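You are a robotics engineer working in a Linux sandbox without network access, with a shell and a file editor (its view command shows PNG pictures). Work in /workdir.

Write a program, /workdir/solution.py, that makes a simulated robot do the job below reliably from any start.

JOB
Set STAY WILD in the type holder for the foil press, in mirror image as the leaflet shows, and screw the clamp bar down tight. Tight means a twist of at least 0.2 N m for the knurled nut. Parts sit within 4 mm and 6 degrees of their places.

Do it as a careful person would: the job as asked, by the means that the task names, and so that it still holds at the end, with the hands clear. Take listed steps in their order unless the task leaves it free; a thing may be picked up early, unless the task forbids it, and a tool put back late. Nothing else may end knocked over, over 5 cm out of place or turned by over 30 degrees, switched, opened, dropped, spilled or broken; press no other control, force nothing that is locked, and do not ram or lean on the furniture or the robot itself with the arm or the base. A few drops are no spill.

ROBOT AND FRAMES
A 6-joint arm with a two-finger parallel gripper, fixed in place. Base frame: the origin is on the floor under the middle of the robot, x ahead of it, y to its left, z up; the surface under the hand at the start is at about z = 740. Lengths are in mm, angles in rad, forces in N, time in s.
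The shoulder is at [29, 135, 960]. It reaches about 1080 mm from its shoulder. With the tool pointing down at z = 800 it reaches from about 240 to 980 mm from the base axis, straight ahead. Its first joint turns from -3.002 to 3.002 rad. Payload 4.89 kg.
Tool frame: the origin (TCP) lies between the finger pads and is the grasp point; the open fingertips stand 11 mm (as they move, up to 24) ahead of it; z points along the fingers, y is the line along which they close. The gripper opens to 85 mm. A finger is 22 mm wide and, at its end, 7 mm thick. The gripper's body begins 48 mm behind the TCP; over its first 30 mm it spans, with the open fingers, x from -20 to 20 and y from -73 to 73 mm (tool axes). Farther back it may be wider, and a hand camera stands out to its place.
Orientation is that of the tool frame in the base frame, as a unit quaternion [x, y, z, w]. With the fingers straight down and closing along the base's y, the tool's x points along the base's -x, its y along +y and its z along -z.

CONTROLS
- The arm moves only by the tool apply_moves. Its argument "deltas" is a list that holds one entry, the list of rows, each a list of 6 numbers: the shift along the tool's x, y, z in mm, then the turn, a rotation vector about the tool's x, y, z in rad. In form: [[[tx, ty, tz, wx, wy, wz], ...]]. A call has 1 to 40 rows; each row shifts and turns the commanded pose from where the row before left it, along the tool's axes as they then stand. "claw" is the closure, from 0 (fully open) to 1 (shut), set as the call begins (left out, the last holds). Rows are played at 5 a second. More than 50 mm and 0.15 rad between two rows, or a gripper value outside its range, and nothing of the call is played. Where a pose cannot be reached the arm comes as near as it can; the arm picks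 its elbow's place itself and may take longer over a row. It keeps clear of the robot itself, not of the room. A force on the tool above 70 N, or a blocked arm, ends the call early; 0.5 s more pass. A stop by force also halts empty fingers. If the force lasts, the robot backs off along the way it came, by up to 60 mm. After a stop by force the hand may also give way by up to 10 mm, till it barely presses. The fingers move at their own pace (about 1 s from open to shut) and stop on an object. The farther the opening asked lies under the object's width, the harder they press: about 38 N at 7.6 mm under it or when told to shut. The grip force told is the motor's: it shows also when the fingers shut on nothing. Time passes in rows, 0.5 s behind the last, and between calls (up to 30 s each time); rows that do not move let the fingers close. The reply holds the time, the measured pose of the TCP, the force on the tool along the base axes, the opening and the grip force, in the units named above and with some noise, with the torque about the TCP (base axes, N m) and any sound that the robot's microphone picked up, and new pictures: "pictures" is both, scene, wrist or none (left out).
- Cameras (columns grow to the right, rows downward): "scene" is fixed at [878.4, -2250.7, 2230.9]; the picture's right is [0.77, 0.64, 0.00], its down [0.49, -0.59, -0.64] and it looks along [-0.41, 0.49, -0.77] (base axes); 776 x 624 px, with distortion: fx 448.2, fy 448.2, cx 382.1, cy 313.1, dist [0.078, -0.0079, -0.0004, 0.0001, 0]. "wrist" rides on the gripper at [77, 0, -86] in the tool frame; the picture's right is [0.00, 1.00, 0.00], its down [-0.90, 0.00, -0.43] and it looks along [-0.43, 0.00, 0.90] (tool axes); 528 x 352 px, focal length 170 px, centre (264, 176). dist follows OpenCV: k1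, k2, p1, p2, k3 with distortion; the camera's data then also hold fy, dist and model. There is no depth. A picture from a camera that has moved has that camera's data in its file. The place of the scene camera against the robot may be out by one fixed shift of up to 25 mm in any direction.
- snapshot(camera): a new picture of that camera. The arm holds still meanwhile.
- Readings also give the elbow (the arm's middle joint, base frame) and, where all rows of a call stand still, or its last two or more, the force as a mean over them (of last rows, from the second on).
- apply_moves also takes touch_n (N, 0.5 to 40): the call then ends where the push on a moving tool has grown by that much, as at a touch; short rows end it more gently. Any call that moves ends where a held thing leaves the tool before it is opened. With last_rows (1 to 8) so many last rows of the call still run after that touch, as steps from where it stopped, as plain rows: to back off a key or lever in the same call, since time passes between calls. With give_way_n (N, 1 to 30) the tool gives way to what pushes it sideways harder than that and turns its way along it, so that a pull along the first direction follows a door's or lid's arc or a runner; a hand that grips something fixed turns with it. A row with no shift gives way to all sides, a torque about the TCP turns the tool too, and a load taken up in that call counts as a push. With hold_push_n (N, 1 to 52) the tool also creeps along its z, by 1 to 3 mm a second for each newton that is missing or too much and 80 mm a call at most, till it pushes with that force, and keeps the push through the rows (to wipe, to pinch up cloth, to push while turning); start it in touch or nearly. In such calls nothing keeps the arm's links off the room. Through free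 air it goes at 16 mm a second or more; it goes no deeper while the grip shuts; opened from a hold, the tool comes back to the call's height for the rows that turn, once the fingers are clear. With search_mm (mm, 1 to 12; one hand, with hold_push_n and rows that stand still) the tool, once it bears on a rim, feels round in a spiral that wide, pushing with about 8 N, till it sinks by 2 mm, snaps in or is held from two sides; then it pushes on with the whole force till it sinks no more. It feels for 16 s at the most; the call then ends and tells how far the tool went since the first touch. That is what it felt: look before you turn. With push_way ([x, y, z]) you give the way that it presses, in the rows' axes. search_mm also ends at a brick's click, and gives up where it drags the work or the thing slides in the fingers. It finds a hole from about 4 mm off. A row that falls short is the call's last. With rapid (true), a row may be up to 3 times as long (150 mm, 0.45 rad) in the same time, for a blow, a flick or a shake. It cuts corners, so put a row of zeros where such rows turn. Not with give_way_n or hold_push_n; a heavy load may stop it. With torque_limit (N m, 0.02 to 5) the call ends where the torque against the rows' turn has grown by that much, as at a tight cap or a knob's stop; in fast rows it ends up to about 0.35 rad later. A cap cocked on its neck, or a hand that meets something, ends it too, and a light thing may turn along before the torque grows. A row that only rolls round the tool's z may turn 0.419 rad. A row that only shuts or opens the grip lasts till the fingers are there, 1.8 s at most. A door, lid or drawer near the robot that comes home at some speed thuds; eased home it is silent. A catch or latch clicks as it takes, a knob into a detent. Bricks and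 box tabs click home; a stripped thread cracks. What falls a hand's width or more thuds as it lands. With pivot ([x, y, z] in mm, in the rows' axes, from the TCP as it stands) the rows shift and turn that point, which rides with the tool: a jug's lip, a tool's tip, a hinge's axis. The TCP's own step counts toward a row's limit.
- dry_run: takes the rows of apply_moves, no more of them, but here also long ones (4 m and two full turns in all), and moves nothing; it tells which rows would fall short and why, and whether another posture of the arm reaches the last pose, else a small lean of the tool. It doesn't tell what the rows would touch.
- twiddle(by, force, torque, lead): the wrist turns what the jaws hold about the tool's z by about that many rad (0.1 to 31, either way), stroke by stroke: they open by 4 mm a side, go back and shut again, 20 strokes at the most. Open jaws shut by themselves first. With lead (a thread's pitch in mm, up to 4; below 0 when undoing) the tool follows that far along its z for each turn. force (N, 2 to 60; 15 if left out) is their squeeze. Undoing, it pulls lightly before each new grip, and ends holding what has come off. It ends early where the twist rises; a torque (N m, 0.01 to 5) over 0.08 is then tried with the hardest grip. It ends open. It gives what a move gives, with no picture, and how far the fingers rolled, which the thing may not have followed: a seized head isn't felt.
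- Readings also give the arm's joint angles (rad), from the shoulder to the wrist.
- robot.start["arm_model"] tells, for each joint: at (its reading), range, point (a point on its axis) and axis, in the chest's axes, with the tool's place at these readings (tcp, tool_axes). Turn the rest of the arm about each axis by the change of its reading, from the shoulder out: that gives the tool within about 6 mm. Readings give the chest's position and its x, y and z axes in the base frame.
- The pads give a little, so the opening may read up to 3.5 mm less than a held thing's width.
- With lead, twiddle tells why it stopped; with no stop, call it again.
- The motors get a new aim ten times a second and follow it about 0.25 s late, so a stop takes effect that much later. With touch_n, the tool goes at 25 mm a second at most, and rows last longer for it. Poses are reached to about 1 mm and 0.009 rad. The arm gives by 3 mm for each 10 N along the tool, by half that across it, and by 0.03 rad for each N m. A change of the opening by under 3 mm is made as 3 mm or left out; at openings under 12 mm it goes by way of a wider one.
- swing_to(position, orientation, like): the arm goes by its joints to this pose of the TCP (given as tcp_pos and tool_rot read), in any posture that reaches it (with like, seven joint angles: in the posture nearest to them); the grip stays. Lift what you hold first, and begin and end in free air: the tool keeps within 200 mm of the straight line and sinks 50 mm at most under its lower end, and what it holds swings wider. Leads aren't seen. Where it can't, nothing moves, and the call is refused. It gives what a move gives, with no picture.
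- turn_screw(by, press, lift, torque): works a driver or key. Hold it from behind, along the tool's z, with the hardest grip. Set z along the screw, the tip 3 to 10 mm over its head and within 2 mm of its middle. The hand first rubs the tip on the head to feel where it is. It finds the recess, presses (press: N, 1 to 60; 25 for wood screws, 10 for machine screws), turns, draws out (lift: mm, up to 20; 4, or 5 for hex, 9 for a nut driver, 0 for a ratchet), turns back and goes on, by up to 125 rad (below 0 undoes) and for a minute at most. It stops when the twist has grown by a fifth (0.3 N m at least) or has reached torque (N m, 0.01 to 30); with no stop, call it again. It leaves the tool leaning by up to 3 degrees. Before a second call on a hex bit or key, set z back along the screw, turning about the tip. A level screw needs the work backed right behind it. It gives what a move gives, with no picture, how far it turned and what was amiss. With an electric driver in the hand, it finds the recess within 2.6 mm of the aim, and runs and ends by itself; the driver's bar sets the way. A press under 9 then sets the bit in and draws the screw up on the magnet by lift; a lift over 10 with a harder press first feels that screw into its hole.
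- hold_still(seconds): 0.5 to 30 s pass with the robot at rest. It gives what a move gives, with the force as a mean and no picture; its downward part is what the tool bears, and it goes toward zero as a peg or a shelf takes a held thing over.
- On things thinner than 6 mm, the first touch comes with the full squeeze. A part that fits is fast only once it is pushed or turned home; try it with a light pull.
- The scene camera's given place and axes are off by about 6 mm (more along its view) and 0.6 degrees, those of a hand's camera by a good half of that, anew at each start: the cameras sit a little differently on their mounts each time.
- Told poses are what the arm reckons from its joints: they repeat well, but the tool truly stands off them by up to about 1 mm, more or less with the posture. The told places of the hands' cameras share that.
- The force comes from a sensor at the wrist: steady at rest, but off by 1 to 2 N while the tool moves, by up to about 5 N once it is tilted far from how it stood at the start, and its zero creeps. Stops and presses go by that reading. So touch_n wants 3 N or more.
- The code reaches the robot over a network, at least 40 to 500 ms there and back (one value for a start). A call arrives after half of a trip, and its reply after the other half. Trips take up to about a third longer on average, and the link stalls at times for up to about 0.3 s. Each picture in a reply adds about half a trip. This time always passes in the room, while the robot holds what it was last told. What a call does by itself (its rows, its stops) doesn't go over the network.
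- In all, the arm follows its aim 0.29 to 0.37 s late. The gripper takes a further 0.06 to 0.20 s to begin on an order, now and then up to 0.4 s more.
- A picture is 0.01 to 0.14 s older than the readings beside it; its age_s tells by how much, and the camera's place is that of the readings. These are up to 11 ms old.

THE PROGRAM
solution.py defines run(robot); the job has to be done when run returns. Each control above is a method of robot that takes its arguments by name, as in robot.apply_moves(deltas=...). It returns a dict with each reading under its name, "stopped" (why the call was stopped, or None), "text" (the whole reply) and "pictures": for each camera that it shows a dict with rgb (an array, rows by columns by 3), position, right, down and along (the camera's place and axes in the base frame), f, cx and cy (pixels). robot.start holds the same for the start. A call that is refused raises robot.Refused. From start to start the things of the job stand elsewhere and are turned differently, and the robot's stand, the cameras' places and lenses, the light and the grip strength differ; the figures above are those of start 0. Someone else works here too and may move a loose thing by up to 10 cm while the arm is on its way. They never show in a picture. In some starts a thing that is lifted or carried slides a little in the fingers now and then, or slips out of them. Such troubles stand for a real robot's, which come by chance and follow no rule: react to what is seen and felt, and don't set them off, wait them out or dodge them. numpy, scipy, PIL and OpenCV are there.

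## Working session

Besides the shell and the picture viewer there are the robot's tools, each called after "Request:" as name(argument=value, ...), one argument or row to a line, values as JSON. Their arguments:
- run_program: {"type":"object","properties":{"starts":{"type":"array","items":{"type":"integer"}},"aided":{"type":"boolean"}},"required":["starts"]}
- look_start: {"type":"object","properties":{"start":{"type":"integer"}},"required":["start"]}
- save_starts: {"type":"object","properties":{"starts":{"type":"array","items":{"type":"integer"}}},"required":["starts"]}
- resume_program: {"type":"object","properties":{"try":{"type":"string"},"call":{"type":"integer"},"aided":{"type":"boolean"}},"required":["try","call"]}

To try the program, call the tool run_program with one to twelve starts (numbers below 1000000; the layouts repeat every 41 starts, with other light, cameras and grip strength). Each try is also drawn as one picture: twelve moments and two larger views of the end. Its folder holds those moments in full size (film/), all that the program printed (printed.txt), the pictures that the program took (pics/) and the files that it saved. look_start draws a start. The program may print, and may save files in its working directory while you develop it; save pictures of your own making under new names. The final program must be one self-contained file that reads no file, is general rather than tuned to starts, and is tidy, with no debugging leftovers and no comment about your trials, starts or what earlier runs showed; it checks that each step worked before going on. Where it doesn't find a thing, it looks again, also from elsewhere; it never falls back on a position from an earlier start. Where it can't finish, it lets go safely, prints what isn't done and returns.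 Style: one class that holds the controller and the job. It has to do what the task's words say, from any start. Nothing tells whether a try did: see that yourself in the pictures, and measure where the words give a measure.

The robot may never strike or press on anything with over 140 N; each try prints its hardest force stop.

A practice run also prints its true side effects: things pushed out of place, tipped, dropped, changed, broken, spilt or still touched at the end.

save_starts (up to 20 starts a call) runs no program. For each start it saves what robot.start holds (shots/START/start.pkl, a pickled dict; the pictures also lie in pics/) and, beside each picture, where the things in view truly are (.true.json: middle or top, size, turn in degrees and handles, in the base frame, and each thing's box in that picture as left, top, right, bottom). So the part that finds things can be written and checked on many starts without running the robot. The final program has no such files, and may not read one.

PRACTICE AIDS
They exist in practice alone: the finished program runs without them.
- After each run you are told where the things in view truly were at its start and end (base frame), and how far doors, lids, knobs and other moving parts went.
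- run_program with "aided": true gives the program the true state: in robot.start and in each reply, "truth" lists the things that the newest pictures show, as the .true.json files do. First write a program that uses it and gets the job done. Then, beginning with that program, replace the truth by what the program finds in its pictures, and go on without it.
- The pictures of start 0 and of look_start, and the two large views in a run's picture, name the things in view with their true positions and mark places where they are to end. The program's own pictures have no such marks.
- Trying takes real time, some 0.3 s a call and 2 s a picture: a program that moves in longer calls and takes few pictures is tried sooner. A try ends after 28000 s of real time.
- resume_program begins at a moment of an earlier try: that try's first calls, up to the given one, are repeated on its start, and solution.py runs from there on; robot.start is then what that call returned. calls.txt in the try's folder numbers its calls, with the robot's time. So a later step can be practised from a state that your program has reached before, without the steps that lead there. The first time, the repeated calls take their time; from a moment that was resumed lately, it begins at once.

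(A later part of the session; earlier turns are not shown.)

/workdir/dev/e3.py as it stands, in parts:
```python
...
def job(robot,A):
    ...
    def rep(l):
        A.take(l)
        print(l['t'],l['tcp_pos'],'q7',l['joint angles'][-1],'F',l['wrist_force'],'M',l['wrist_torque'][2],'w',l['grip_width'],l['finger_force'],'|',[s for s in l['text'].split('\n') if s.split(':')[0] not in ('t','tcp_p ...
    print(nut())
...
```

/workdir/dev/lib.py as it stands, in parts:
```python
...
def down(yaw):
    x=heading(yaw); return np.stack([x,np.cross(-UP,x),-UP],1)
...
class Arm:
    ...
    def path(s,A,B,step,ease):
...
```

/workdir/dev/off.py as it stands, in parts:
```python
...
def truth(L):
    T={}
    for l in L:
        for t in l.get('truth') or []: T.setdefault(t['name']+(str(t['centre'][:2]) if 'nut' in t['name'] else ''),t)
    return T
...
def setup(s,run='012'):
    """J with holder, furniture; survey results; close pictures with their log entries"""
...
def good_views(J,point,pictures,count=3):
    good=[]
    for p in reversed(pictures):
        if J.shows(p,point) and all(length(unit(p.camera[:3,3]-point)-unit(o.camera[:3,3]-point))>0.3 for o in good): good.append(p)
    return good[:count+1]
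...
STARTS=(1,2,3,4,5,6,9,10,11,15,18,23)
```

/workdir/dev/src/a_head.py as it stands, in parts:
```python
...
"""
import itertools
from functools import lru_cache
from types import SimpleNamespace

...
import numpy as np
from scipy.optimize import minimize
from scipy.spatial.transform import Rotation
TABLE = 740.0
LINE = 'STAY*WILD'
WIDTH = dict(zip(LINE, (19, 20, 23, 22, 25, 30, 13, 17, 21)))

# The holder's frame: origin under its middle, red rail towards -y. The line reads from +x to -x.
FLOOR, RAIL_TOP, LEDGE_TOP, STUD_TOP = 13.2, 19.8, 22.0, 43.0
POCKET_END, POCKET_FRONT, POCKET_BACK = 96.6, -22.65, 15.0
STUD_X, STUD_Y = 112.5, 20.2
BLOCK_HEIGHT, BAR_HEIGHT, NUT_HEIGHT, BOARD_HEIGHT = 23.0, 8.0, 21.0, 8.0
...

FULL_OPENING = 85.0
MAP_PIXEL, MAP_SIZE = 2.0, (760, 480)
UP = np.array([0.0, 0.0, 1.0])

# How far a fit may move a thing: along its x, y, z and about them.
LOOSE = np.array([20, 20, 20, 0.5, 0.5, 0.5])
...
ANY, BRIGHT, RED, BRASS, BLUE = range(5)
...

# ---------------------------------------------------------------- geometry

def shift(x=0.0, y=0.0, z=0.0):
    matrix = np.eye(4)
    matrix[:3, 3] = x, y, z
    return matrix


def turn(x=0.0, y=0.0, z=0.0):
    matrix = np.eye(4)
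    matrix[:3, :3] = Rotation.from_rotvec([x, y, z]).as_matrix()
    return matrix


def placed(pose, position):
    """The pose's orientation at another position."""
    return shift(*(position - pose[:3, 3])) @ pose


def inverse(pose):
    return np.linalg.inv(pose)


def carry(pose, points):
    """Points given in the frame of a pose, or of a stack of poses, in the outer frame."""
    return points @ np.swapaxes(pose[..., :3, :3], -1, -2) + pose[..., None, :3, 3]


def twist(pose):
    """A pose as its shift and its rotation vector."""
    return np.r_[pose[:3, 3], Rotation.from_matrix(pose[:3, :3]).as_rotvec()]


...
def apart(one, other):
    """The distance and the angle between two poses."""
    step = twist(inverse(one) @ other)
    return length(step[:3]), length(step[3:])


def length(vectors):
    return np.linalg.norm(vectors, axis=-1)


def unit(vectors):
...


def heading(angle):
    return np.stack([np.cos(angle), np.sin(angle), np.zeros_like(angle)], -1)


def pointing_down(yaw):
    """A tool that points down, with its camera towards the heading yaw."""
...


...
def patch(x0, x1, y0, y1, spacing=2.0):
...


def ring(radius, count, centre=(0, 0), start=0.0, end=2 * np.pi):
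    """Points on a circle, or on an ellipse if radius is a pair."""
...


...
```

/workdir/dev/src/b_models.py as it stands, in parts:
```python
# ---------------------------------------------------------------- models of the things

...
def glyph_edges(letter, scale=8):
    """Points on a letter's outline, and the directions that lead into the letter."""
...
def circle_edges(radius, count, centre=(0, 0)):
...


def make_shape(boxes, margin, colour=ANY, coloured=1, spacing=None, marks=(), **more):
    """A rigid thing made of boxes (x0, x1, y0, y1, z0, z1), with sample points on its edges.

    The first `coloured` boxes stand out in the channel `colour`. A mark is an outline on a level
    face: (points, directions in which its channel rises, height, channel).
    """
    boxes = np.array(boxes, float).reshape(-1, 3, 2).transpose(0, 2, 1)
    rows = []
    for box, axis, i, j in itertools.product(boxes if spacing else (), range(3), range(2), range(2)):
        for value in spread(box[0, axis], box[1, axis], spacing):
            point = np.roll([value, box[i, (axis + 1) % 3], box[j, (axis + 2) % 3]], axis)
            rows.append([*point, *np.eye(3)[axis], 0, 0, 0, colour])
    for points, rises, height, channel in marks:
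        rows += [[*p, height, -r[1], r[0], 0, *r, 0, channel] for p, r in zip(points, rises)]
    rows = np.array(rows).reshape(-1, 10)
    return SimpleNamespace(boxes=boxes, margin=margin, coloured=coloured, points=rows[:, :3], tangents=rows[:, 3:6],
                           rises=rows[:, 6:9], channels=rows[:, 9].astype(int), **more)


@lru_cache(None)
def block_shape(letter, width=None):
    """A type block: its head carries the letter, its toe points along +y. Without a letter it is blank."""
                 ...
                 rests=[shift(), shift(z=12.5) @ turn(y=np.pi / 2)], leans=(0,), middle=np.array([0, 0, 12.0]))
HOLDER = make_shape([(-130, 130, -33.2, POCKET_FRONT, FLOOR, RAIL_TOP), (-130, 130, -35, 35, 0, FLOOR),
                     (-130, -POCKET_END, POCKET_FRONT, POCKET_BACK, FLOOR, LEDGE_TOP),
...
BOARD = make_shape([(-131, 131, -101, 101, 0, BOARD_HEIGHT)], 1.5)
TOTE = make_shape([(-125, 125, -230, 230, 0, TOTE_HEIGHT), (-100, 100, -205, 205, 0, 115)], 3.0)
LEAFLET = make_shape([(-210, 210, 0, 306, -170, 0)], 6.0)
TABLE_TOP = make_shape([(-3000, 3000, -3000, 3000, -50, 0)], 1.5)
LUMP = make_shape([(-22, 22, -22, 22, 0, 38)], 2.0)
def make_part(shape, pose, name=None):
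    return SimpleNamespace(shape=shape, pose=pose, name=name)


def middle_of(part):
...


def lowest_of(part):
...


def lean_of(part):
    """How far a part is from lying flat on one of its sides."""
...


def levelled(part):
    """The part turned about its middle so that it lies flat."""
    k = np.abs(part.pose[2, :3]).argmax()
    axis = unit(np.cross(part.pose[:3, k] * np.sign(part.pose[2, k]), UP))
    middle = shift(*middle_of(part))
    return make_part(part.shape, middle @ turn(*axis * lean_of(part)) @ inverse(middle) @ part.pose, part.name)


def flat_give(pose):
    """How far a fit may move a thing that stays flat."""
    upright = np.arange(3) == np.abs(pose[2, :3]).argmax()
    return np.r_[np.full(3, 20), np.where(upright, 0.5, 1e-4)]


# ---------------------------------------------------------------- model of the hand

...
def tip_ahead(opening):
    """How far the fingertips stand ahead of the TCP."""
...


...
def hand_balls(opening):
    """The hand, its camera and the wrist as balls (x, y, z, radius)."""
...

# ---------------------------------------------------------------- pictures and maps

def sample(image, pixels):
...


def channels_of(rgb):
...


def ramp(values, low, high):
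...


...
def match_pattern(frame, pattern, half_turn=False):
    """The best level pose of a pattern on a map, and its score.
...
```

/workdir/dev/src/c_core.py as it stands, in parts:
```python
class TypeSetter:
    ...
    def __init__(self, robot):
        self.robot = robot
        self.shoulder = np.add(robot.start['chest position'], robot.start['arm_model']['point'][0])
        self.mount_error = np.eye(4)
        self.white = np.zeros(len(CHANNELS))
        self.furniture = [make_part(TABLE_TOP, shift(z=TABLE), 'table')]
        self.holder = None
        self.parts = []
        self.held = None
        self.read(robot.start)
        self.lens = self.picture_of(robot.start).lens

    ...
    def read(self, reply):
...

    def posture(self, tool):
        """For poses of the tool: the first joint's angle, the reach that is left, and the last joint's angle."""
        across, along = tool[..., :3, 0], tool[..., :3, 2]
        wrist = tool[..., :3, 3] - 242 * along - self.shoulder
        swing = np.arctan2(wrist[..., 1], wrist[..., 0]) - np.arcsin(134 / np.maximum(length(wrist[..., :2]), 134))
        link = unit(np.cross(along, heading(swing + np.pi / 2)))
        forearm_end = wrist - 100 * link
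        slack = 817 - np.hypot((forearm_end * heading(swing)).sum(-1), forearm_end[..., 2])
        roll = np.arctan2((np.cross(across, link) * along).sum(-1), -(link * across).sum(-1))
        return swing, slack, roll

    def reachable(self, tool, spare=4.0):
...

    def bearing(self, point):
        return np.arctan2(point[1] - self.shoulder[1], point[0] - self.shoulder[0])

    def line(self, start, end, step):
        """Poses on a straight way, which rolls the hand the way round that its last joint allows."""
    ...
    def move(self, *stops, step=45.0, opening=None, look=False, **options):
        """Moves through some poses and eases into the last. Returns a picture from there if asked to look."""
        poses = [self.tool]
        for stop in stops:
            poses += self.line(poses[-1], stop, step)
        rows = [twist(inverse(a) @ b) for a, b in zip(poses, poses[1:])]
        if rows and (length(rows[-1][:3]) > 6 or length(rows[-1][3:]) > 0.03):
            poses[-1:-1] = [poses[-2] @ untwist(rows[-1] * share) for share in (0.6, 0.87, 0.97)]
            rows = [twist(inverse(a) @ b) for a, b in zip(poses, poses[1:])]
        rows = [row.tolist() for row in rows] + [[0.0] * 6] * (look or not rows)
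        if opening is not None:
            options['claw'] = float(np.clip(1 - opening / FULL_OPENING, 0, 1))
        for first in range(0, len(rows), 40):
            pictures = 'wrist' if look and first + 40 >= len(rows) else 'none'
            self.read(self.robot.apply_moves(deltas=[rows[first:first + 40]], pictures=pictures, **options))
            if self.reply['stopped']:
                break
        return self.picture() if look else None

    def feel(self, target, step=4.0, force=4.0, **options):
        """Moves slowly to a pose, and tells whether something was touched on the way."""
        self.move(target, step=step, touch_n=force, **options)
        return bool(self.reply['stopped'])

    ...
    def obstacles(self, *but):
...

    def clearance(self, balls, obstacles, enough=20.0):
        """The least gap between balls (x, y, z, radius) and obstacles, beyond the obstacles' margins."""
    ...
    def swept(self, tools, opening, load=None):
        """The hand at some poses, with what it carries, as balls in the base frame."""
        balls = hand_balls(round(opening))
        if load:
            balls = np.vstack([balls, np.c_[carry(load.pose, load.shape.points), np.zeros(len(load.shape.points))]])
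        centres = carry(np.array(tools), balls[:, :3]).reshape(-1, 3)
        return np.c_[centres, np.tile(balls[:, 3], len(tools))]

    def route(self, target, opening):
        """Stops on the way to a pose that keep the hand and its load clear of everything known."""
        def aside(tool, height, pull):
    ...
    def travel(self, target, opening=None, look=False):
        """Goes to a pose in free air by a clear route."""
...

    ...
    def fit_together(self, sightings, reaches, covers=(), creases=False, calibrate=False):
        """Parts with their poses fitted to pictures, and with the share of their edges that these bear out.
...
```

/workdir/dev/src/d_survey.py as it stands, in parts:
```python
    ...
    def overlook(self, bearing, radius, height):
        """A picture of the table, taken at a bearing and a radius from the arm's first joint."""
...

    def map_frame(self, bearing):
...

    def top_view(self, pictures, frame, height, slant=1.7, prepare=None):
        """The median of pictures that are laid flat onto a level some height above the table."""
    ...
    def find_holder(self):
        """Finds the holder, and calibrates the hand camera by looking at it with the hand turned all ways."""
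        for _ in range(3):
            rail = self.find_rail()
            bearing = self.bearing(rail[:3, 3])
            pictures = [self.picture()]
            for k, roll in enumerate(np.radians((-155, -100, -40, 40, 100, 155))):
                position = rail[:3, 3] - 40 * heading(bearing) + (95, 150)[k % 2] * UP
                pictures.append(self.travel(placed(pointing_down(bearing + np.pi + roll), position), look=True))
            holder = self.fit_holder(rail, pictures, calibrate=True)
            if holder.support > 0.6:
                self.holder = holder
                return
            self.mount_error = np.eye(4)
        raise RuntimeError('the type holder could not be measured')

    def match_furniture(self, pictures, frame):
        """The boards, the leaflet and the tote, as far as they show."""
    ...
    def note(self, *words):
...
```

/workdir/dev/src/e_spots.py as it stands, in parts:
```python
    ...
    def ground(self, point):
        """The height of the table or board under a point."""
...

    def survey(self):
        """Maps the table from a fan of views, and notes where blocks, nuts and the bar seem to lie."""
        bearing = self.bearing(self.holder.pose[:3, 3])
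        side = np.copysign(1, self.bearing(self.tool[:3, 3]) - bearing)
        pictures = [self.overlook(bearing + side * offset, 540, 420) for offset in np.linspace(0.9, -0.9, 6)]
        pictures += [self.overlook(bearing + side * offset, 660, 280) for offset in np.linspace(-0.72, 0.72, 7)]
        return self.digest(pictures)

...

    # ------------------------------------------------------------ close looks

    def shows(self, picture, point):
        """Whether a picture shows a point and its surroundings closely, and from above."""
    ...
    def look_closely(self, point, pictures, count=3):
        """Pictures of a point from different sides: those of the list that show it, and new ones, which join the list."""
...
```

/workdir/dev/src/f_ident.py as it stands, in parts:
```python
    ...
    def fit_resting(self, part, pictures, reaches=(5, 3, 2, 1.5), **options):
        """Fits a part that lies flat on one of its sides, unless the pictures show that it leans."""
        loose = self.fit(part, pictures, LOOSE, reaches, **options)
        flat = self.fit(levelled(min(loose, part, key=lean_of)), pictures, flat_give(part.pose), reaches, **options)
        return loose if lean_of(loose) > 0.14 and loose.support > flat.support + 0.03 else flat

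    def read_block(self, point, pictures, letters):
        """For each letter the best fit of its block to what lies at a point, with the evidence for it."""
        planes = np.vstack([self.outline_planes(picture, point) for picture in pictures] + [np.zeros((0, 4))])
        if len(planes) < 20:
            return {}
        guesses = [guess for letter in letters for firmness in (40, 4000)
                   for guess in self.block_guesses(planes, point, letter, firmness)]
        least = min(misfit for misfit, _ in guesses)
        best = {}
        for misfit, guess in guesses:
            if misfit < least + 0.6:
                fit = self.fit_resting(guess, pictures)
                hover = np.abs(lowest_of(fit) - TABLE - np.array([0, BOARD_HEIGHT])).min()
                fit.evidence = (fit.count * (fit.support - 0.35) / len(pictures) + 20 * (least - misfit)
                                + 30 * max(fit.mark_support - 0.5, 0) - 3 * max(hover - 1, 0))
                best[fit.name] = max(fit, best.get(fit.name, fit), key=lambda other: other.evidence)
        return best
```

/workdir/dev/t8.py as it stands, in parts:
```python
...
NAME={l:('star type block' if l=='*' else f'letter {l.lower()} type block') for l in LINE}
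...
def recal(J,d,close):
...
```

```bash
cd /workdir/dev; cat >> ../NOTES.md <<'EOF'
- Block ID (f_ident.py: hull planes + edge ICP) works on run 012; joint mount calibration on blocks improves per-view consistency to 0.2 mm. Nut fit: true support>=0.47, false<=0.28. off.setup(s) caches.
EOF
python - <<'EOF'
s=open('src/a_head.py').read()
s=s.replace("from scipy.optimize import minimize","from scipy.optimize import linear_sum_assignment, minimize")
s=s.replace('''WIDTH = dict(zip(LINE, (19, 20, 23, 22, 25, 30, 13, 17, 21)))
''','''WIDTH = dict(zip(LINE, (19, 20, 23, 22, 25, 30, 13, 17, 21)))
NUTS = ('first nut', 'second nut')
STEPS = (*LINE, 'bar', *NUTS)
TIGHT = 0.2
''')
s=s.replace('''FULL_OPENING = 85.0
''','''FULL_OPENING = 85.0
HOVER = 40.0
MOST_TILT = np.radians(61)
''')
s=s.replace('''

# ---------------------------------------------------------------- geometry
''','''

class Mishap(Exception):
    """A step went wrong and is to be tried again."""


# ---------------------------------------------------------------- geometry
''')
s=s.replace('''def inverse(pose):''','''def swung(pose, pivot, rotation):
    """The pose turned about a point by a rotation vector."""
    return shift(*pivot) @ turn(*rotation) @ shift(*-pivot) @ pose


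def inverse(pose):''')
s=s.replace('''def heading(angle):''','''def turn_onto(start, end):
    """The shortest rotation vector that takes one direction to another."""
    axis = np.cross(start, end)
    return unit(axis) * np.arctan2(length(axis), start @ end)


def heading(angle):''')
open('src/a_head.py','w').write(s)

s=open('src/b_models.py').read()
# hand model first, so that the things can name their grasps
a=s.index("# ---------------------------------------------------------------- models of the things")
b=s.index("# ---------------------------------------------------------------- model of the hand")
c=s.index("# ---------------------------------------------------------------- pictures and maps")
things,hand,rest=s[a:b],s[b:c],s[c:]
a=things.index("@lru_cache(None)\ndef block_shape"); b=things.index("HOLDER = make_shape")
things=things[:a]+'''def grasps_from_above(x, y, tips, width, turns=2):
    """Grasps of an upright thing, with the fingertips at some height above its base."""
    return [make_grasp(shift(x, y, tips + tip_ahead(width)) @ pointing_down(yaw), width)
            for yaw in np.arange(turns) * 2 * np.pi / turns]


def make_grasp(tool, width, merit=0.0):
    """A way to hold a thing: the tool's pose in the thing's frame, and the width between the fingers."""
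    return SimpleNamespace(tool=tool, width=width, merit=merit)


# A loose thing's shape also has:
#   fitting  the grasps with which it can be put in its place,
#   grips    its pairs of faces: a frame whose y runs from one to the other, their distance, and points (x, z) on them,
#   rests    the ways in which it may be put down, the best first,
#   play     how far the fingers may be out of line with the faces that they close on.

@lru_cache(None)
def block_shape(letter):
    """A type block: its head carries the letter, and its toe points along +y."""
    half = WIDTH[letter] / 2
    grips = [(shift(0, -4, 10), 28, patch(-half, half, -2, 10, 1)),
             (shift(0, -4, 10) @ turn(z=np.pi / 2), 2 * half, patch(-14, 14, -10, 10, 1)),
             (shift(0, -4, 11.5) @ turn(x=np.pi / 2), 23, patch(3 - half, half - 3, -11, 11, 1))]
    rests = [shift(), shift(z=half) @ turn(y=np.pi / 2), shift(z=half) @ turn(y=-np.pi / 2)]
    return make_shape([(-half, half, -18, 10, 0, 20), (-half, half, 10, 18, 0, 8)], 2.0, BRASS, 2, 3.0,
                      [(*glyph_edges(letter), BLOCK_HEIGHT, BRIGHT)], middle=np.array([0, -2, 10.0]),
                      fitting=grasps_from_above(min(0, half - 12.5), -4, 11, 28), grips=grips, rests=rests, play=0.04)


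BAR = make_shape([(-126, 126, -12.5, 12.5, 0, BAR_HEIGHT)], 2.0, BLUE, 1, 5.0,
                 [(*circle_edges(3.5, 12, (x, 0)), BAR_HEIGHT, BLUE) for x in (-STUD_X, STUD_X)],
                 middle=np.array([0, 0, 4.0]), grips=[], rests=[shift()], play=0.24,
                 fitting=[grasp for x in (0, -15, 15, -30, 30) for grasp in grasps_from_above(x, 0, 2, 25)])
NUT = make_shape([(-12, 12, -6, 6, 8, 20.8), (-6, 6, -12, 12, 8, 20.8), (-9, 9, -9, 9, 8, 20.8), (-7, 7, -7, 7, 0, 8)],
                 2.0, marks=[(*circle_edges(12.3, 32), NUT_HEIGHT, ANY), (*circle_edges(3.0, 16), NUT_HEIGHT, BRIGHT)],
                 middle=np.array([0, 0, 12.0]), fitting=grasps_from_above(0, 0, 7.5, 25, 12),
                 grips=[(shift(z=14.5) @ turn(z=yaw), 25, patch(-4, 4, -6.5, 6.5, 1)) for yaw in np.arange(6) * np.pi / 6],
                 rests=[shift()], play=0.04)
'''+things[b:]
things=things.replace('''    axis = unit(np.cross(part.pose[:3, k] * np.sign(part.pose[2, k]), UP))
    middle = shift(*middle_of(part))
    return make_part(part.shape, middle @ turn(*axis * lean_of(part)) @ inverse(middle) @ part.pose, part.name)
''','''    rotation = turn_onto(part.pose[:3, k] * np.sign(part.pose[2, k]), UP)
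    return make_part(part.shape, swung(part.pose, middle_of(part), rotation), part.name)
''')
a=things.index("def flat_give")
things=things[:a]+'''def sliding_give(normal, off_plane=0.2):
    """How far a fit may move a thing that slides on a plane, whose normal is given in the thing's frame."""
    return np.r_[off_plane + 5 * (1 - normal ** 2), 1e-4 + 0.3 * normal ** 2]


'''
open('src/b_models.py','w').write(hand+things+rest)

s=open('src/f_ident.py').read()
s=s.replace('''        flat = self.fit(levelled(min(loose, part, key=lean_of)), pictures, flat_give(part.pose), reaches, **options)
''','''        flat = levelled(min(loose, part, key=lean_of))
        flat = self.fit(flat, pictures, sliding_give(flat.pose[2, :3], 10), reaches, **options)
''')
s+='''    def read_nut(self, point, pictures):
        """The nut that lies at a point, if there is one."""
        guesses = [make_part(NUT, shift(*point[:2] + offset, self.ground(point))) for offset in [(0, 0), *ring(6, 5)]]
        nut = max((self.fit_resting(guess, pictures, (6, 4, 2.5, 1.5)) for guess in guesses), key=lambda fit: fit.support)
        self.note('nut', point, nut.pose[:3, 3], nut.support, lean_of(nut))
        return nut if nut.support > 0.37 else None

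    def read_bar(self, pose):
        """The bar that lies at about a pose on the map, if there is one."""
        guesses = [make_part(BAR, shift(z=height) @ pose, 'bar') for height in (0, 8, 16)]
        ends = carry(guesses[1].pose, np.array([(-100, 0, 8), (100, 0, 8)]))
        pictures = [picture for end in ends for picture in self.look_closely(end, [], 2)]
        if not pictures:
            return None
        fits = [self.fit(guess, pictures, LOOSE, (9, 6, 4, 2.5, 1.5)) for guess in guesses]
        bar = max(fits, key=lambda fit: fit.support)
        self.note('bar', bar.pose[:3, 3], bar.support, lean_of(bar))
        return bar if bar.support > 0.4 else None

    def known(self, name):
        return next((part for part in self.parts if part.name == name), None)

    def forget(self, part):
        self.parts = [other for other in self.parts if other is not part]

    def add_block(self, readings):
        """Notes a newly read block, and gives each loose block the letter that suits it best, all considered."""
        letters = [letter for letter in LINE if letter not in self.done]
        best = max(readings.values(), key=lambda fit: fit.evidence, default=None)
        if best is None or best.evidence < 4:
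            return
        self.parts.append(make_part(best.shape, best.pose))
        self.parts[-1].readings = readings
        blocks = [part for part in self.parts if hasattr(part, 'readings')]
        evidence = [[block.readings[letter].evidence if letter in block.readings else -50 for letter in letters]
                    for block in blocks]
        chosen = dict(zip(*linear_sum_assignment(np.array(evidence), maximize=True)))
        for k, block in enumerate(blocks):
            fit = block.readings.get(letters[chosen[k]]) if k in chosen else None
            if fit is None:
                block.name = None
            elif fit.name != block.name:
                block.shape, block.pose, block.name = fit.shape, fit.pose, fit.name

    def recalibrate(self, readings, pictures):
        """Refines the camera's mount, and the holder with it, on blocks whose letters read clearly."""
        fits = [max(reading.values(), key=lambda fit: fit.evidence) for reading in readings if reading]
        sightings = [(fit, [picture for picture in pictures if self.shows(picture, middle_of(fit))], LOOSE)
                     for fit in fits if fit.mark_support > 0.5 and fit.pose[2, 2] > 0.8]
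        sightings = [sighting for sighting in sightings if sighting[1]]
        self.holder = self.fit_together([(self.holder, self.holder_pictures, sliding_give(UP, 1.0)), *sightings],
                                        (3, 2.5, 2, 1.5, 1.5), calibrate=True)[0]
        self.note('recal', len(sightings), self.holder.pose[:3, 3], self.holder.support, twist(self.mount_error) * [1, 1, 1, 100, 100, 100])

    def take_stock(self):
        """Maps the table, forgets the loose parts that are gone, and looks closely at what is new."""
        def near(part, point, distance):
            return length(middle_of(part)[:2] - point[:2]) < distance

        block_spots, nut_spots, bar_pose = self.survey()
        for part in [part for part in self.parts if part.name not in self.done]:
            spots = [bar_pose[:3, 3]] if part.shape is BAR else nut_spots if part.shape is NUT else block_spots
            if part.name is None or not any(near(part, spot, 22) for spot in spots):
                self.forget(part)
        letters = [letter for letter in LINE if letter not in self.done]
        block_spots = [spot for spot in block_spots if letters and not any(near(part, spot, 22) for part in self.parts)]
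        block_spots.sort(key=lambda spot: abs(self.bearing(spot) - self.bearing(self.tool[:3, 3])))
        lumps = [make_part(LUMP, shift(*spot)) for spot in block_spots + nut_spots[:2]]
        self.parts += lumps
        pictures = []
        views = [(spot + 12 * UP, self.look_closely(spot + 12 * UP, pictures)) for spot in block_spots]
        if len(views) > 4:
            self.recalibrate([self.read_block(*view, letters) for view in views], pictures)
        self.parts = [part for part in self.parts if part.shape is not LUMP]
        for view in views:
            self.add_block(self.read_block(*view, letters))
        for spot in nut_spots[:7]:
            missing = [name for name in NUTS if not self.known(name)]
            if missing and not any(near(part, spot, 20) for part in self.parts):
                nut = self.read_nut(spot, self.look_closely(spot + 12 * UP, pictures))
                if nut and not any(near(part, middle_of(nut), 18) for part in self.parts):
                    self.parts.append(make_part(NUT, nut.pose, missing[0]))
        if not self.known('bar'):
            self.parts += [bar for bar in [self.read_bar(bar_pose)] if bar]
        self.note('stock', [(p.name, middle_of(p).round(1), round(float(np.degrees(np.arccos(min(1, p.pose[2, 2])))))) for p in self.parts])

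'''
s=s.replace('''        if len(planes) < 20:
            return {}''','''        if len(planes) < 20:
            return {}''')
open('src/f_ident.py','w').write(s)

s=open('src/e_spots.py').read()
a=s.index("    def survey(self):"); b=s.index("    # ------------------------------------------------------------ close looks")
s=s[:a]+'''    def nut_spots(self, pictures, frame, colours):
        """Places that look like a nut, a grey disc with a dark hole, the likeliest first."""
        radii = length(np.moveaxis(np.indices((23, 23)) - 11, 0, -1)) * MAP_PIXEL

        def mean(layer, inner, outer):
            kernel = ((radii >= inner) & (radii < outer)).astype(np.float32)
            return cv2.filter2D(layer, -1, kernel / kernel.sum())

        grey = 1 - ramp(np.abs(colours[[RED, BRASS, BLUE]]).max(0), 0.12, 0.3)
        wood = ramp(colours[BRASS], 0.12, 0.24)
        edges = ramp(self.top_view(pictures, frame, 25, prepare=edge_strength)[..., 0], 0.005, 0.04)
        hole = ramp(mean(colours[BRIGHT], 6, 10) - mean(colours[BRIGHT], 0, 3), 0, 0.25)
        return self.spots(frame, mean(grey, 0, 10) * (mean(wood, 15, 21) + 0.5 * hole + 0.5 * mean(edges, 0, 14)), 0.3)

    def survey(self):
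        """Maps the table from a fan of views. Returns where blocks and nuts seem to lie, and the bar's pose."""
        bearing = self.bearing(self.holder.pose[:3, 3])
        side = np.copysign(1, self.bearing(self.tool[:3, 3]) - bearing)
        pictures = [self.overlook(bearing + side * offset, 540, 420) for offset in np.linspace(0.9, -0.9, 6)]
        pictures += [self.overlook(bearing + side * offset, 660, 280) for offset in np.linspace(-0.72, 0.72, 7)]
        return self.digest(pictures)

    def digest(self, pictures):
        frame = self.map_frame(self.bearing(self.holder.pose[:3, 3]))
        top = self.top_view(pictures, frame, 22)
        beside = np.vstack([patch(-130, 130, 45, 70), patch(-130, 130, -70, -45)])
        beside = carry(inverse(frame) @ self.holder.pose, np.c_[beside, np.zeros(len(beside))])
        self.white = np.median(channels_of(sample(top, beside[:, :2] / MAP_PIXEL)), 0)
        self.furniture[1:] = max(self.match_furniture(pictures, frame), self.furniture[1:], key=len)
        colours = self.colours(top)

        brass = cv2.GaussianBlur(ramp(colours[BRASS], 0.5, 0.75), (0, 0), 3.5)
        blue = ramp(colours[BLUE], 0.35, 0.7)
        flanks = np.vstack([patch(-126, 126, 17, 27), patch(-126, 126, -27, -17)])
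        ends = np.vstack([patch(130, 145, -12, 12), patch(-145, -130, -12, 12)])
        bar, _ = match_pattern(frame, [(blue, patch(-124, 124, -10, 10), 1), (blue, flanks, -1), (blue, ends, -0.5)], True)
        return self.spots(frame, brass, 0.3), self.nut_spots(pictures, frame, colours), bar

'''+s[b:]
open('src/e_spots.py','w').write(s)

s=open('src/d_survey.py').read()
s=s.replace("                self.holder = holder\n","                self.holder, self.holder_pictures = holder, pictures\n")
open('src/d_survey.py','w').write(s)

s=open('src/c_core.py').read()
s=s.replace('''        self.holder = None
        self.parts = []
''','''        self.holder, self.holder_pictures = None, []
        self.parts = []
        self.done = []
''')
s=s.replace('''            if self.reply['stopped']:
                break
        return self.picture() if look else None
''','''            if self.held and self.opening < self.held.width - 4:
                raise Mishap('the part slipped out of the fingers')
            if self.reply['stopped'] and 'touch_n' not in options:
                raise Mishap(self.reply['stopped'])
            if self.reply['stopped']:
                break
        return self.picture() if look else None
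''')
s=s.replace('''    def bearing(self, point):''','''    def leaned(self, tool, pivot, most):
        """The tool leaned outwards about a point by as little as brings it within reach."""
        for angle in np.arange(0, most + 0.005, 0.01):
            pose = swung(tool, pivot, angle * heading(self.bearing(pivot) - np.pi / 2))
            if self.posture(pose)[1] > 4.5:
                break
        return pose

    def bearing(self, point):''')
# arm joints behind the wrist
s=s.replace('''    def posture(self, tool):
        """For poses of the tool: the first joint's angle, the reach that is left, and the last joint's angle."""
        across, along = tool[..., :3, 0], tool[..., :3, 2]
        wrist = tool[..., :3, 3] - 242 * along - self.shoulder
        swing = np.arctan2(wrist[..., 1], wrist[..., 0]) - np.arcsin(134 / np.maximum(length(wrist[..., :2]), 134))
        link = unit(np.cross(along, heading(swing + np.pi / 2)))
        forearm_end = wrist - 100 * link
''','''    def wrist_of(self, tool):
        """For poses of the tool: the first joint's angle, the wrist's middle link, and its end from the shoulder."""
        along = tool[..., :3, 2]
        wrist = tool[..., :3, 3] - 242 * along - self.shoulder
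        swing = np.arctan2(wrist[..., 1], wrist[..., 0]) - np.arcsin(134 / np.maximum(length(wrist[..., :2]), 134))
        link = unit(np.cross(along, heading(swing + np.pi / 2)))
        return swing, link, wrist - 100 * link

    def posture(self, tool):
        """For poses of the tool: the first joint's angle, the reach that is left, and the last joint's angle."""
        across, along = tool[..., :3, 0], tool[..., :3, 2]
        swing, link, forearm_end = self.wrist_of(tool)
''')
s=s.replace('''        centres = carry(np.array(tools), balls[:, :3]).reshape(-1, 3)
        return np.c_[centres, np.tile(balls[:, 3], len(tools))]
''','''        centres = carry(np.array(tools), balls[:, :3]).reshape(-1, 3)
        swing, _, forearm_end = self.wrist_of(np.array(tools))
        joints = np.vstack([self.shoulder + forearm_end - side * heading(swing + np.pi / 2) for side in (0, 67, 134)])
        return np.vstack([np.c_[centres, np.tile(balls[:, 3], len(tools))], np.c_[joints, np.full(len(joints), 65)]])
''')
s=s.replace('"""The hand at some poses, with what it carries, as balls in the base frame."""','"""The hand at some poses, with its load and the end of the forearm, as balls in the base frame."""')
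open('src/c_core.py','w').write(s)
EOF
cat > src/g_plan.py <<'EOF'
    # ------------------------------------------------------------ planning grasps

    def places_for(self, name):
        """The poses, all as good as each other, in which a part is to end."""
        if name in NUTS:
            seat = shift((STUD_X, -STUD_X)[NUTS.index(name)], STUD_Y, LEDGE_TOP + BAR_HEIGHT)
            return [self.holder.pose @ seat @ turn(z=yaw) for yaw in np.arange(12) * np.pi / 6]
        if name == 'bar':
            return [self.holder.pose @ shift(0, STUD_Y, LEDGE_TOP) @ turn(z=yaw) for yaw in (0, np.pi)]
        x = POCKET_END - sum(WIDTH[letter] for letter in LINE[:LINE.index(name)]) - WIDTH[name] / 2
        return [self.holder.pose @ shift(x, (POCKET_FRONT + POCKET_BACK) / 2, FLOOR)]

    def best_place(self, name, grasp):
        """That place for a part where the hand has room and its last joint is least turned, if there is one."""
        tall = [part for part in self.furniture if part.shape in (TOTE, LEAFLET)]
        options = []
        for place in self.places_for(name):
            tool = self.leaned(place @ grasp.tool, place[:3, 3], 0.1)
            gap = self.clearance(self.swept([tool, shift(z=HOVER) @ tool], grasp.width + 14), tall, 30)
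            if gap > 0 and self.reachable(tool):
                options.append((abs(self.posture(tool)[2] + 0.3) - gap / 20, place))
        return min(options, key=lambda option: option[0])[1] if options else None

    def approach(self, part, grasp):
        """The tool's pose for a grasp and an opening with which the hand can come and go, or None."""
        tool = self.leaned(part.pose @ grasp.tool, middle_of(part), part.shape.play)
        tools = np.array([tool @ shift(z=-back) for back in (0, 12, 25, HOVER)] + [shift(z=HOVER * k) @ tool for k in (0.5, 1)])
        others = self.obstacles(part)
        if (-tool[2, 2] < np.cos(MOST_TILT) or not self.reachable(tool) or not self.reachable(tools, -8).all()
                or self.clearance(self.swept([tool], grasp.width), others, 1) < 0):
            return None
        for opening in grasp.width + np.array([20, 14, 9]):
            gap = self.clearance(self.swept(tools, opening), others, 4)
            if gap >= 0:
                merit = grasp.merit + gap / 4 + (opening - grasp.width) / 10 - abs(self.posture(tool)[2]) / 10
                return SimpleNamespace(grasp=grasp, tool=tool, opening=opening, merit=merit)
        return None

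    def direct_approach(self, part):
        """The best approach with which a part can go straight to its place, or None."""
        options = [self.approach(part, grasp) for grasp in part.shape.fitting]
        options = [option for option in options if option and self.best_place(part.name, option.grasp) is not None]
        return max(options, default=None, key=lambda option: option.merit - length(option.grasp.tool[:2, 3]) / 15)

    def all_grasps(self, part):
        """The grasps that come from above and leave enough of the part's faces between the pads, firmest first."""
        grasps = list(part.shape.fitting)
        for (frame, width, face), angle in itertools.product(part.shape.grips, np.radians(np.arange(0, 360, 7.5))):
            axes = frame @ turn(y=angle)
            tilt = np.arccos(np.clip(-(part.pose @ axes)[2, 2], -1, 1))
            if tilt > MOST_TILT:
                continue
            points = carry(inverse(axes) @ frame, np.insert(face, 1, 0, axis=1))
            middle = carry(inverse(axes), part.shape.middle[None])[0]
            for side, depth in itertools.product(np.arange(-14, 14.1, 1.75), np.arange(-10, 12.1, 1.5)):
                pressed = points[(np.abs(points[:, 0] - side) < 11) & (points[:, 2] < depth)]
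                if len(pressed) > 20:
                    merit = (2 * np.log(min(len(pressed), 250) / 250) - length((pressed.mean(0) - middle)[::2]) / 10
                             - abs(side - pressed[:, 0].mean()) / 10 - tilt)
                    grasps.append(make_grasp(axes @ shift(side, 0, depth - tip_ahead(width)), width, merit))
        return sorted(grasps, key=lambda grasp: -grasp.merit)

    def clears(self, part, grasp, poses):
        """Whether a grasp keeps the fingers off the rest of the part, and off the ground in each of its poses."""
        balls = hand_balls(round(grasp.width))
        for pose in poses:
            tool = pose @ grasp.tool
            floor = lowest_of(make_part(part.shape, pose))
            if -tool[2, 2] < np.cos(MOST_TILT) or (carry(tool, balls[:, :3])[:, 2] - balls[:, 3]).min() < floor + 1.7:
                return False
        balls = hand_balls(round(grasp.width + 6))
        return self.clearance(np.c_[carry(grasp.tool, balls[:, :3]), balls[:, 3]], [make_part(part.shape, shift())]) >= 0

    def free_spots(self, part):
        """A few level spots with room all round, on the boards or else beside the holder."""
        spots = [carry(board.pose, np.c_[patch(-105, 105, -75, 75, 15), np.full(140, BOARD_HEIGHT)])
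                 for board in self.furniture if board.shape is BOARD]
        spots = np.vstack(spots or [carry(self.holder.pose, np.array([(x, y, 0) for x in (-60, 0, 60) for y in (-85, 85)]))])
        others = [other for other in self.obstacles(part) if other.shape not in (BOARD, TABLE_TOP)]
        room = np.array([self.clearance(np.array([[*spot + 10 * UP, 0]]), others, 70) for spot in spots])
        merits = (room - np.maximum(length((spots - self.shoulder)[:, :2]) - 700, 0) / 5
                  - length(spots - middle_of(part)) / 30)
        chosen = []
        for spot in spots[np.argsort(-merits)]:
            if len(chosen) < 3 and all(length(spot - other) > 50 for other in chosen):
                chosen.append(spot)
        return chosen

    def stand_for(self, part, grasp, rest, spots):
        """An approach that puts a part down on a free spot from where it can go on, or None."""
        start = part.pose @ grasp.tool
        for spot in spots:
            poses = [shift(*spot) @ turn(z=yaw) @ rest for yaw in np.arange(18) * np.pi / 9]
            for pose in sorted(poses, key=lambda pose: apart(start, pose @ grasp.tool)[1]):
                with self.supposing(part, pose) as moved:
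                    option = self.approach(moved, grasp)
                    if (option and self.reachable(option.tool, 20) and option.opening > grasp.width + 10
                            and (self.direct_approach(moved) if pose[2, 2] > 0.9 else self.detour(moved, moved.shape.rests[:1]))):
                        option.pose = pose
                        return option
        return None

    @contextmanager
    def supposing(self, part, pose):
        """Lets the planning go on as if a part lay at another pose."""
        parts, moved = self.parts, make_part(part.shape, pose, part.name)
        self.parts = [other for other in parts if other is not part] + [moved]
        try:
            yield moved
        finally:
            self.parts = parts

    def detour(self, part, rests):
        """An approach to a part with which it can be put down in a better way, and that way; or None."""
        grasps, spots = self.all_grasps(part), self.free_spots(part)
        for rest in rests:
            options = []
            usable = (grasp for grasp in grasps if self.clears(part, grasp, [rest, part.pose]))
            for grasp in itertools.islice(usable, 400):
                if len(options) > 11:
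                    break
                flipped = make_grasp(grasp.tool @ turn(z=np.pi), grasp.width, grasp.merit)
                options += [option for option in (self.approach(part, grasp), self.approach(part, flipped)) if option]
            for option in sorted(options, key=lambda option: -option.merit)[:4]:
                if self.stand_for(part, option.grasp, rest, spots):
                    return option, rest
        return None

EOF
cat > src/h_job.py <<'EOF'
    # ------------------------------------------------------------ handling parts

    def confirm(self, part, picture):
        """Refines the pose of a part that should not have moved, and fails if the picture does not show it there."""
        seen = self.fit(part, [picture], sliding_give(part.pose[2, :3]), (5, 3, 2, 1.5), covers=self.obstacles(part))
        distance, angle = apart(part.pose, seen.pose)
        self.note('confirm', part.name, seen.support, seen.mark_support, seen.count, twist(inverse(part.pose) @ seen.pose))
        if seen.support < 0.33 or distance > 5 or (angle > 0.15 and part.shape is not NUT):
            raise Mishap('the part is not where it was')
        part.pose = placed(part.pose, seen.pose[:3, 3]) if part.shape is NUT else seen.pose

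    def check_hold(self, picture):
        """Measures how the held part sits between the fingers."""
        held = self.held
        expected = make_part(held.shape, self.tool @ held.pose, held.name)
        give = sliding_give(held.pose[1, :3], 0.1)
        if held.shape is NUT:
            give[3:] = 1e-4
        slides = [(0, 0, 0), (0, 4, 0), (4, 0, 0), (-4, 0, 0), (0, 0, 0.25), (0, 0, -0.25), (0, 8, 0)]
        fits = []
        for x, z, angle in slides:
            guess = self.tool @ shift(x, 0, z) @ swung(held.pose, tip_ahead(held.width) * UP - 5 * UP, (0, angle, 0))
            fits.append(self.fit(make_part(held.shape, guess), [picture], give, (5, 3, 2, 1.5)))
            if fits[-1].support > 0.55:
                break
        seen = max(fits, key=lambda fit: fit.support)
        self.note('hold', held.name, seen.support, seen.count, len(fits), 'moved', twist(inverse(self.tool) @ seen.pose @ inverse(expected.pose) @ self.tool @ shift(z=18)) - [0, 0, 18, 0, 0, 0])
        if seen.support < 0.3:
            raise Mishap('the part does not sit in the fingers as it should')
        held.pose = inverse(self.tool) @ seen.pose

    def pick(self, part, approach):
        """Takes a part and lifts it."""
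        offset = inverse(part.pose) @ approach.tool
        self.in_doubt = part
        self.confirm(part, self.travel(approach.tool @ shift(z=-HOVER), approach.opening, look=True))
        for _ in range(3):
            if self.feel(part.pose @ offset, force=5.0, look=True):
                raise Mishap('the fingers met something on their way to the part')
            self.confirm(part, self.picture())
            if apart(self.tool, part.pose @ offset)[0] < 1.2:
                break
        self.move(opening=0)
        width = approach.grasp.width
        self.note('closed', self.opening, self.reply['finger_force'], twist(inverse(part.pose @ offset) @ self.tool))
        if not width - 3.5 < self.opening < width + 2:
            raise Mishap('the fingers did not close on the part')
        pose = inverse(self.tool) @ part.pose
        closing = pose @ approach.grasp.tool
        pads = carry(closing, tip_ahead(width) * UP[None] - 5 * UP)[0]
        pose = shift(y=-pads[1]) @ swung(pose, pads, turn_onto(closing[:3, 1], np.array([0, 1, 0])))
        self.forget(part)
        self.held = make_part(part.shape, pose, part.name)
        self.held.width = width
        self.check_hold(self.move(shift(z=HOVER) @ self.tool, step=12, look=True))

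    def held_grasp(self):
        return make_grasp(inverse(self.held.pose), self.held.width)

    def tool_for(self, pose):
        """The tool's pose that brings the held part to a pose."""
        return self.leaned(pose @ inverse(self.held.pose), pose[:3, 3], 0.1)

    def held_in(self, frame):
        """Where the held part is, in some frame."""
        return (inverse(frame) @ self.tool @ self.held.pose)[:3, 3]

    def let_go(self, opening):
        """Opens the fingers, and returns the part that they held."""
        part = make_part(self.held.shape, self.tool @ self.held.pose, self.held.name)
        self.held = None
        self.move(opening=opening)
        return part

    def back_off(self, distance=HOVER):
        """Draws the fingers straight back, and takes a picture."""
        return self.move(self.tool @ shift(z=-distance), step=10, look=True)

    def put_down(self, rests):
        """Puts the held part on a free spot, and looks how it stands."""
        part, grasp = make_part(self.held.shape, self.tool @ self.held.pose, self.held.name), self.held_grasp()
        spots = self.free_spots(part)
        stand = next(filter(None, (self.stand_for(part, grasp, rest, spots) for rest in rests)), None)
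        pose = stand.pose if stand else shift(*spots[0] - middle_of(part) + (middle_of(part)[2] - lowest_of(part)) * UP) @ part.pose
        self.note('put down', bool(stand), pose[:3, 3], np.degrees(np.arccos(-self.tool_for(pose)[2, 2])))
        self.check_hold(self.travel(self.tool_for(shift(z=HOVER) @ pose), look=True))
        self.feel(self.tool_for(shift(z=6) @ pose))
        self.feel(self.tool_for(shift(z=-5) @ pose), step=1.5)
        self.note('touched down', self.held_in(pose))
        part = self.let_go(grasp.width + 12)
        self.parts.append(part)
        self.in_doubt = part
        self.back_off()
        pictures = self.look_closely(middle_of(part), [])
        self.forget(part)
        if part.shape is NUT:
            self.parts += [make_part(NUT, nut.pose, part.name) for nut in [self.read_nut(middle_of(part), pictures)] if nut]
        elif part.shape is not BAR:
            self.add_block(self.read_block(middle_of(part), pictures, [letter for letter in LINE if letter not in self.done]))

    def rearrange(self, part):
        """Puts a part that cannot go straight to its place down in a better way, or else a neighbour that hinders."""
        loose = [other for other in self.parts if other.name and other.name not in self.done and other.shape is not BAR]
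        loose.sort(key=lambda other: length(middle_of(other) - middle_of(part)))
        for other in loose[:4]:
            plan = self.detour(other, other.shape.rests)
            if plan:
                approach, rest = plan
                self.note('detour', other.name, approach.merit, approach.opening, approach.grasp.width, np.degrees(np.arccos(-approach.tool[2, 2])), rest[2, 2])
                self.pick(other, approach)
                self.put_down([rest, *other.shape.rests])
                return
        self.in_doubt = part
        raise Mishap('there is no room to take the part')

    # ------------------------------------------------------------ the steps of the job

    def hover_over(self, name, height):
        """Brings the held part over its place, checks the hold and the holder, and returns the place."""
        place = self.best_place(name, self.held_grasp())
        if place is None:
            raise Mishap('the part cannot be brought to its place as it is held')
        picture = self.travel(self.tool_for(place @ shift(z=height)), look=True)
        self.check_hold(picture)
        load = make_part(self.held.shape, self.tool @ self.held.pose)
        seen = self.fit(self.holder, [picture], sliding_give(UP), (5, 3, 2, 1.5), covers=[load, *self.parts])
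        self.note('holder', seen.support, seen.count, twist(inverse(self.holder.pose) @ seen.pose))
        return place

    def set_block(self, letter):
        """Lowers the held block into the holder by touch, and slides it up to the line."""
        place = self.hover_over(letter, 42)
        tips = carry(inverse(self.held.pose), np.array([(x, 0, tip_ahead(28)) for x in (-11, 11)]))
        self.note('tips', tips.ravel())
        if tips[:, 2].min() < 9 or tips[:, 2].max() > 17 or tips[:, 0].max() > WIDTH[letter] / 2 - 0.2:
            raise Mishap('the block has slid in the fingers')
        last = letter == LINE[-1]
        aim = np.array([-1.6 if last else -3.0, -0.3])
        self.move(self.tool_for(place @ shift(*aim, 28)), step=6)
        for _ in range(7):
            self.feel(self.tool_for(place @ shift(*aim, -3)), step=2.0)
            height = self.held_in(place)[2]
            self.note('down', self.held_in(place), self.reply['wrist_force'])
            if height < 2.5:
                break
            self.move(shift(z=3) @ self.tool, step=3)
            if height > 12:
                aim += (-1.0, 0)
            elif height > 7.7:
                aim += (0.5 if last else -0.4, -0.8)
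            else:
                aim += (0, 0.9)
            self.move(self.tool_for(place @ shift(*aim, height + 3)), step=1.5)
        else:
            raise Mishap('the block does not go into the holder')
        if not last:
            self.feel(shift(*place[:3, 0] * (1.5 - self.held_in(place)[0]) + 0.3 * UP) @ self.tool, step=1.0)
            self.note('packed', self.held_in(place), self.reply['stopped'] is not None)
        block = self.let_go(34)
        self.check_place(block, self.back_off())

    def check_place(self, part, picture):
        """Notes a part as set if the picture shows it in its place."""
        seen = self.fit(part, [picture], sliding_give(UP, 0.5), (5, 3, 2, 1.5), covers=self.obstacles())
        place = min(self.places_for(part.name), key=lambda place: apart(place, seen.pose)[1])
        distance, angle = apart(place, seen.pose)
        self.note('placed', part.name, seen.support, seen.mark_support, seen.count, twist(inverse(place) @ seen.pose))
        if max(seen.support, seen.mark_support) < 0.35 or distance > 4 or angle > 0.1:
            raise Mishap('the part does not sit in its place')
        self.parts.append(make_part(part.shape, seen.pose, part.name))
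        self.done.append(part.name)

    def lower_onto_studs(self, place, depth):
        """Lowers the held part until the studs are some way into its holes, feeling for them if need be."""
        top = STUD_TOP + TABLE - place[2, 3]
        for offset in ((0, 0), (0, 1.5), (0, -1.5), (1.5, 0), (-1.5, 0)):
            self.move(self.tool_for(place @ shift(*offset, top + 4)), step=6)
            self.feel(self.tool_for(place @ shift(*offset, top - depth - 3)), step=1.0, force=5.0)
            self.note('stud', self.held_in(place) - top * UP, self.reply['stopped'] is not None)
            if self.held_in(place)[2] > top - depth:
                self.read(self.robot.apply_moves(deltas=[[[0.0] * 6] * 5], hold_push_n=8, search_mm=3))
                self.note('search', self.held_in(place) - top * UP, self.reply['stopped'])
            if self.held_in(place)[2] <= top - depth:
                return
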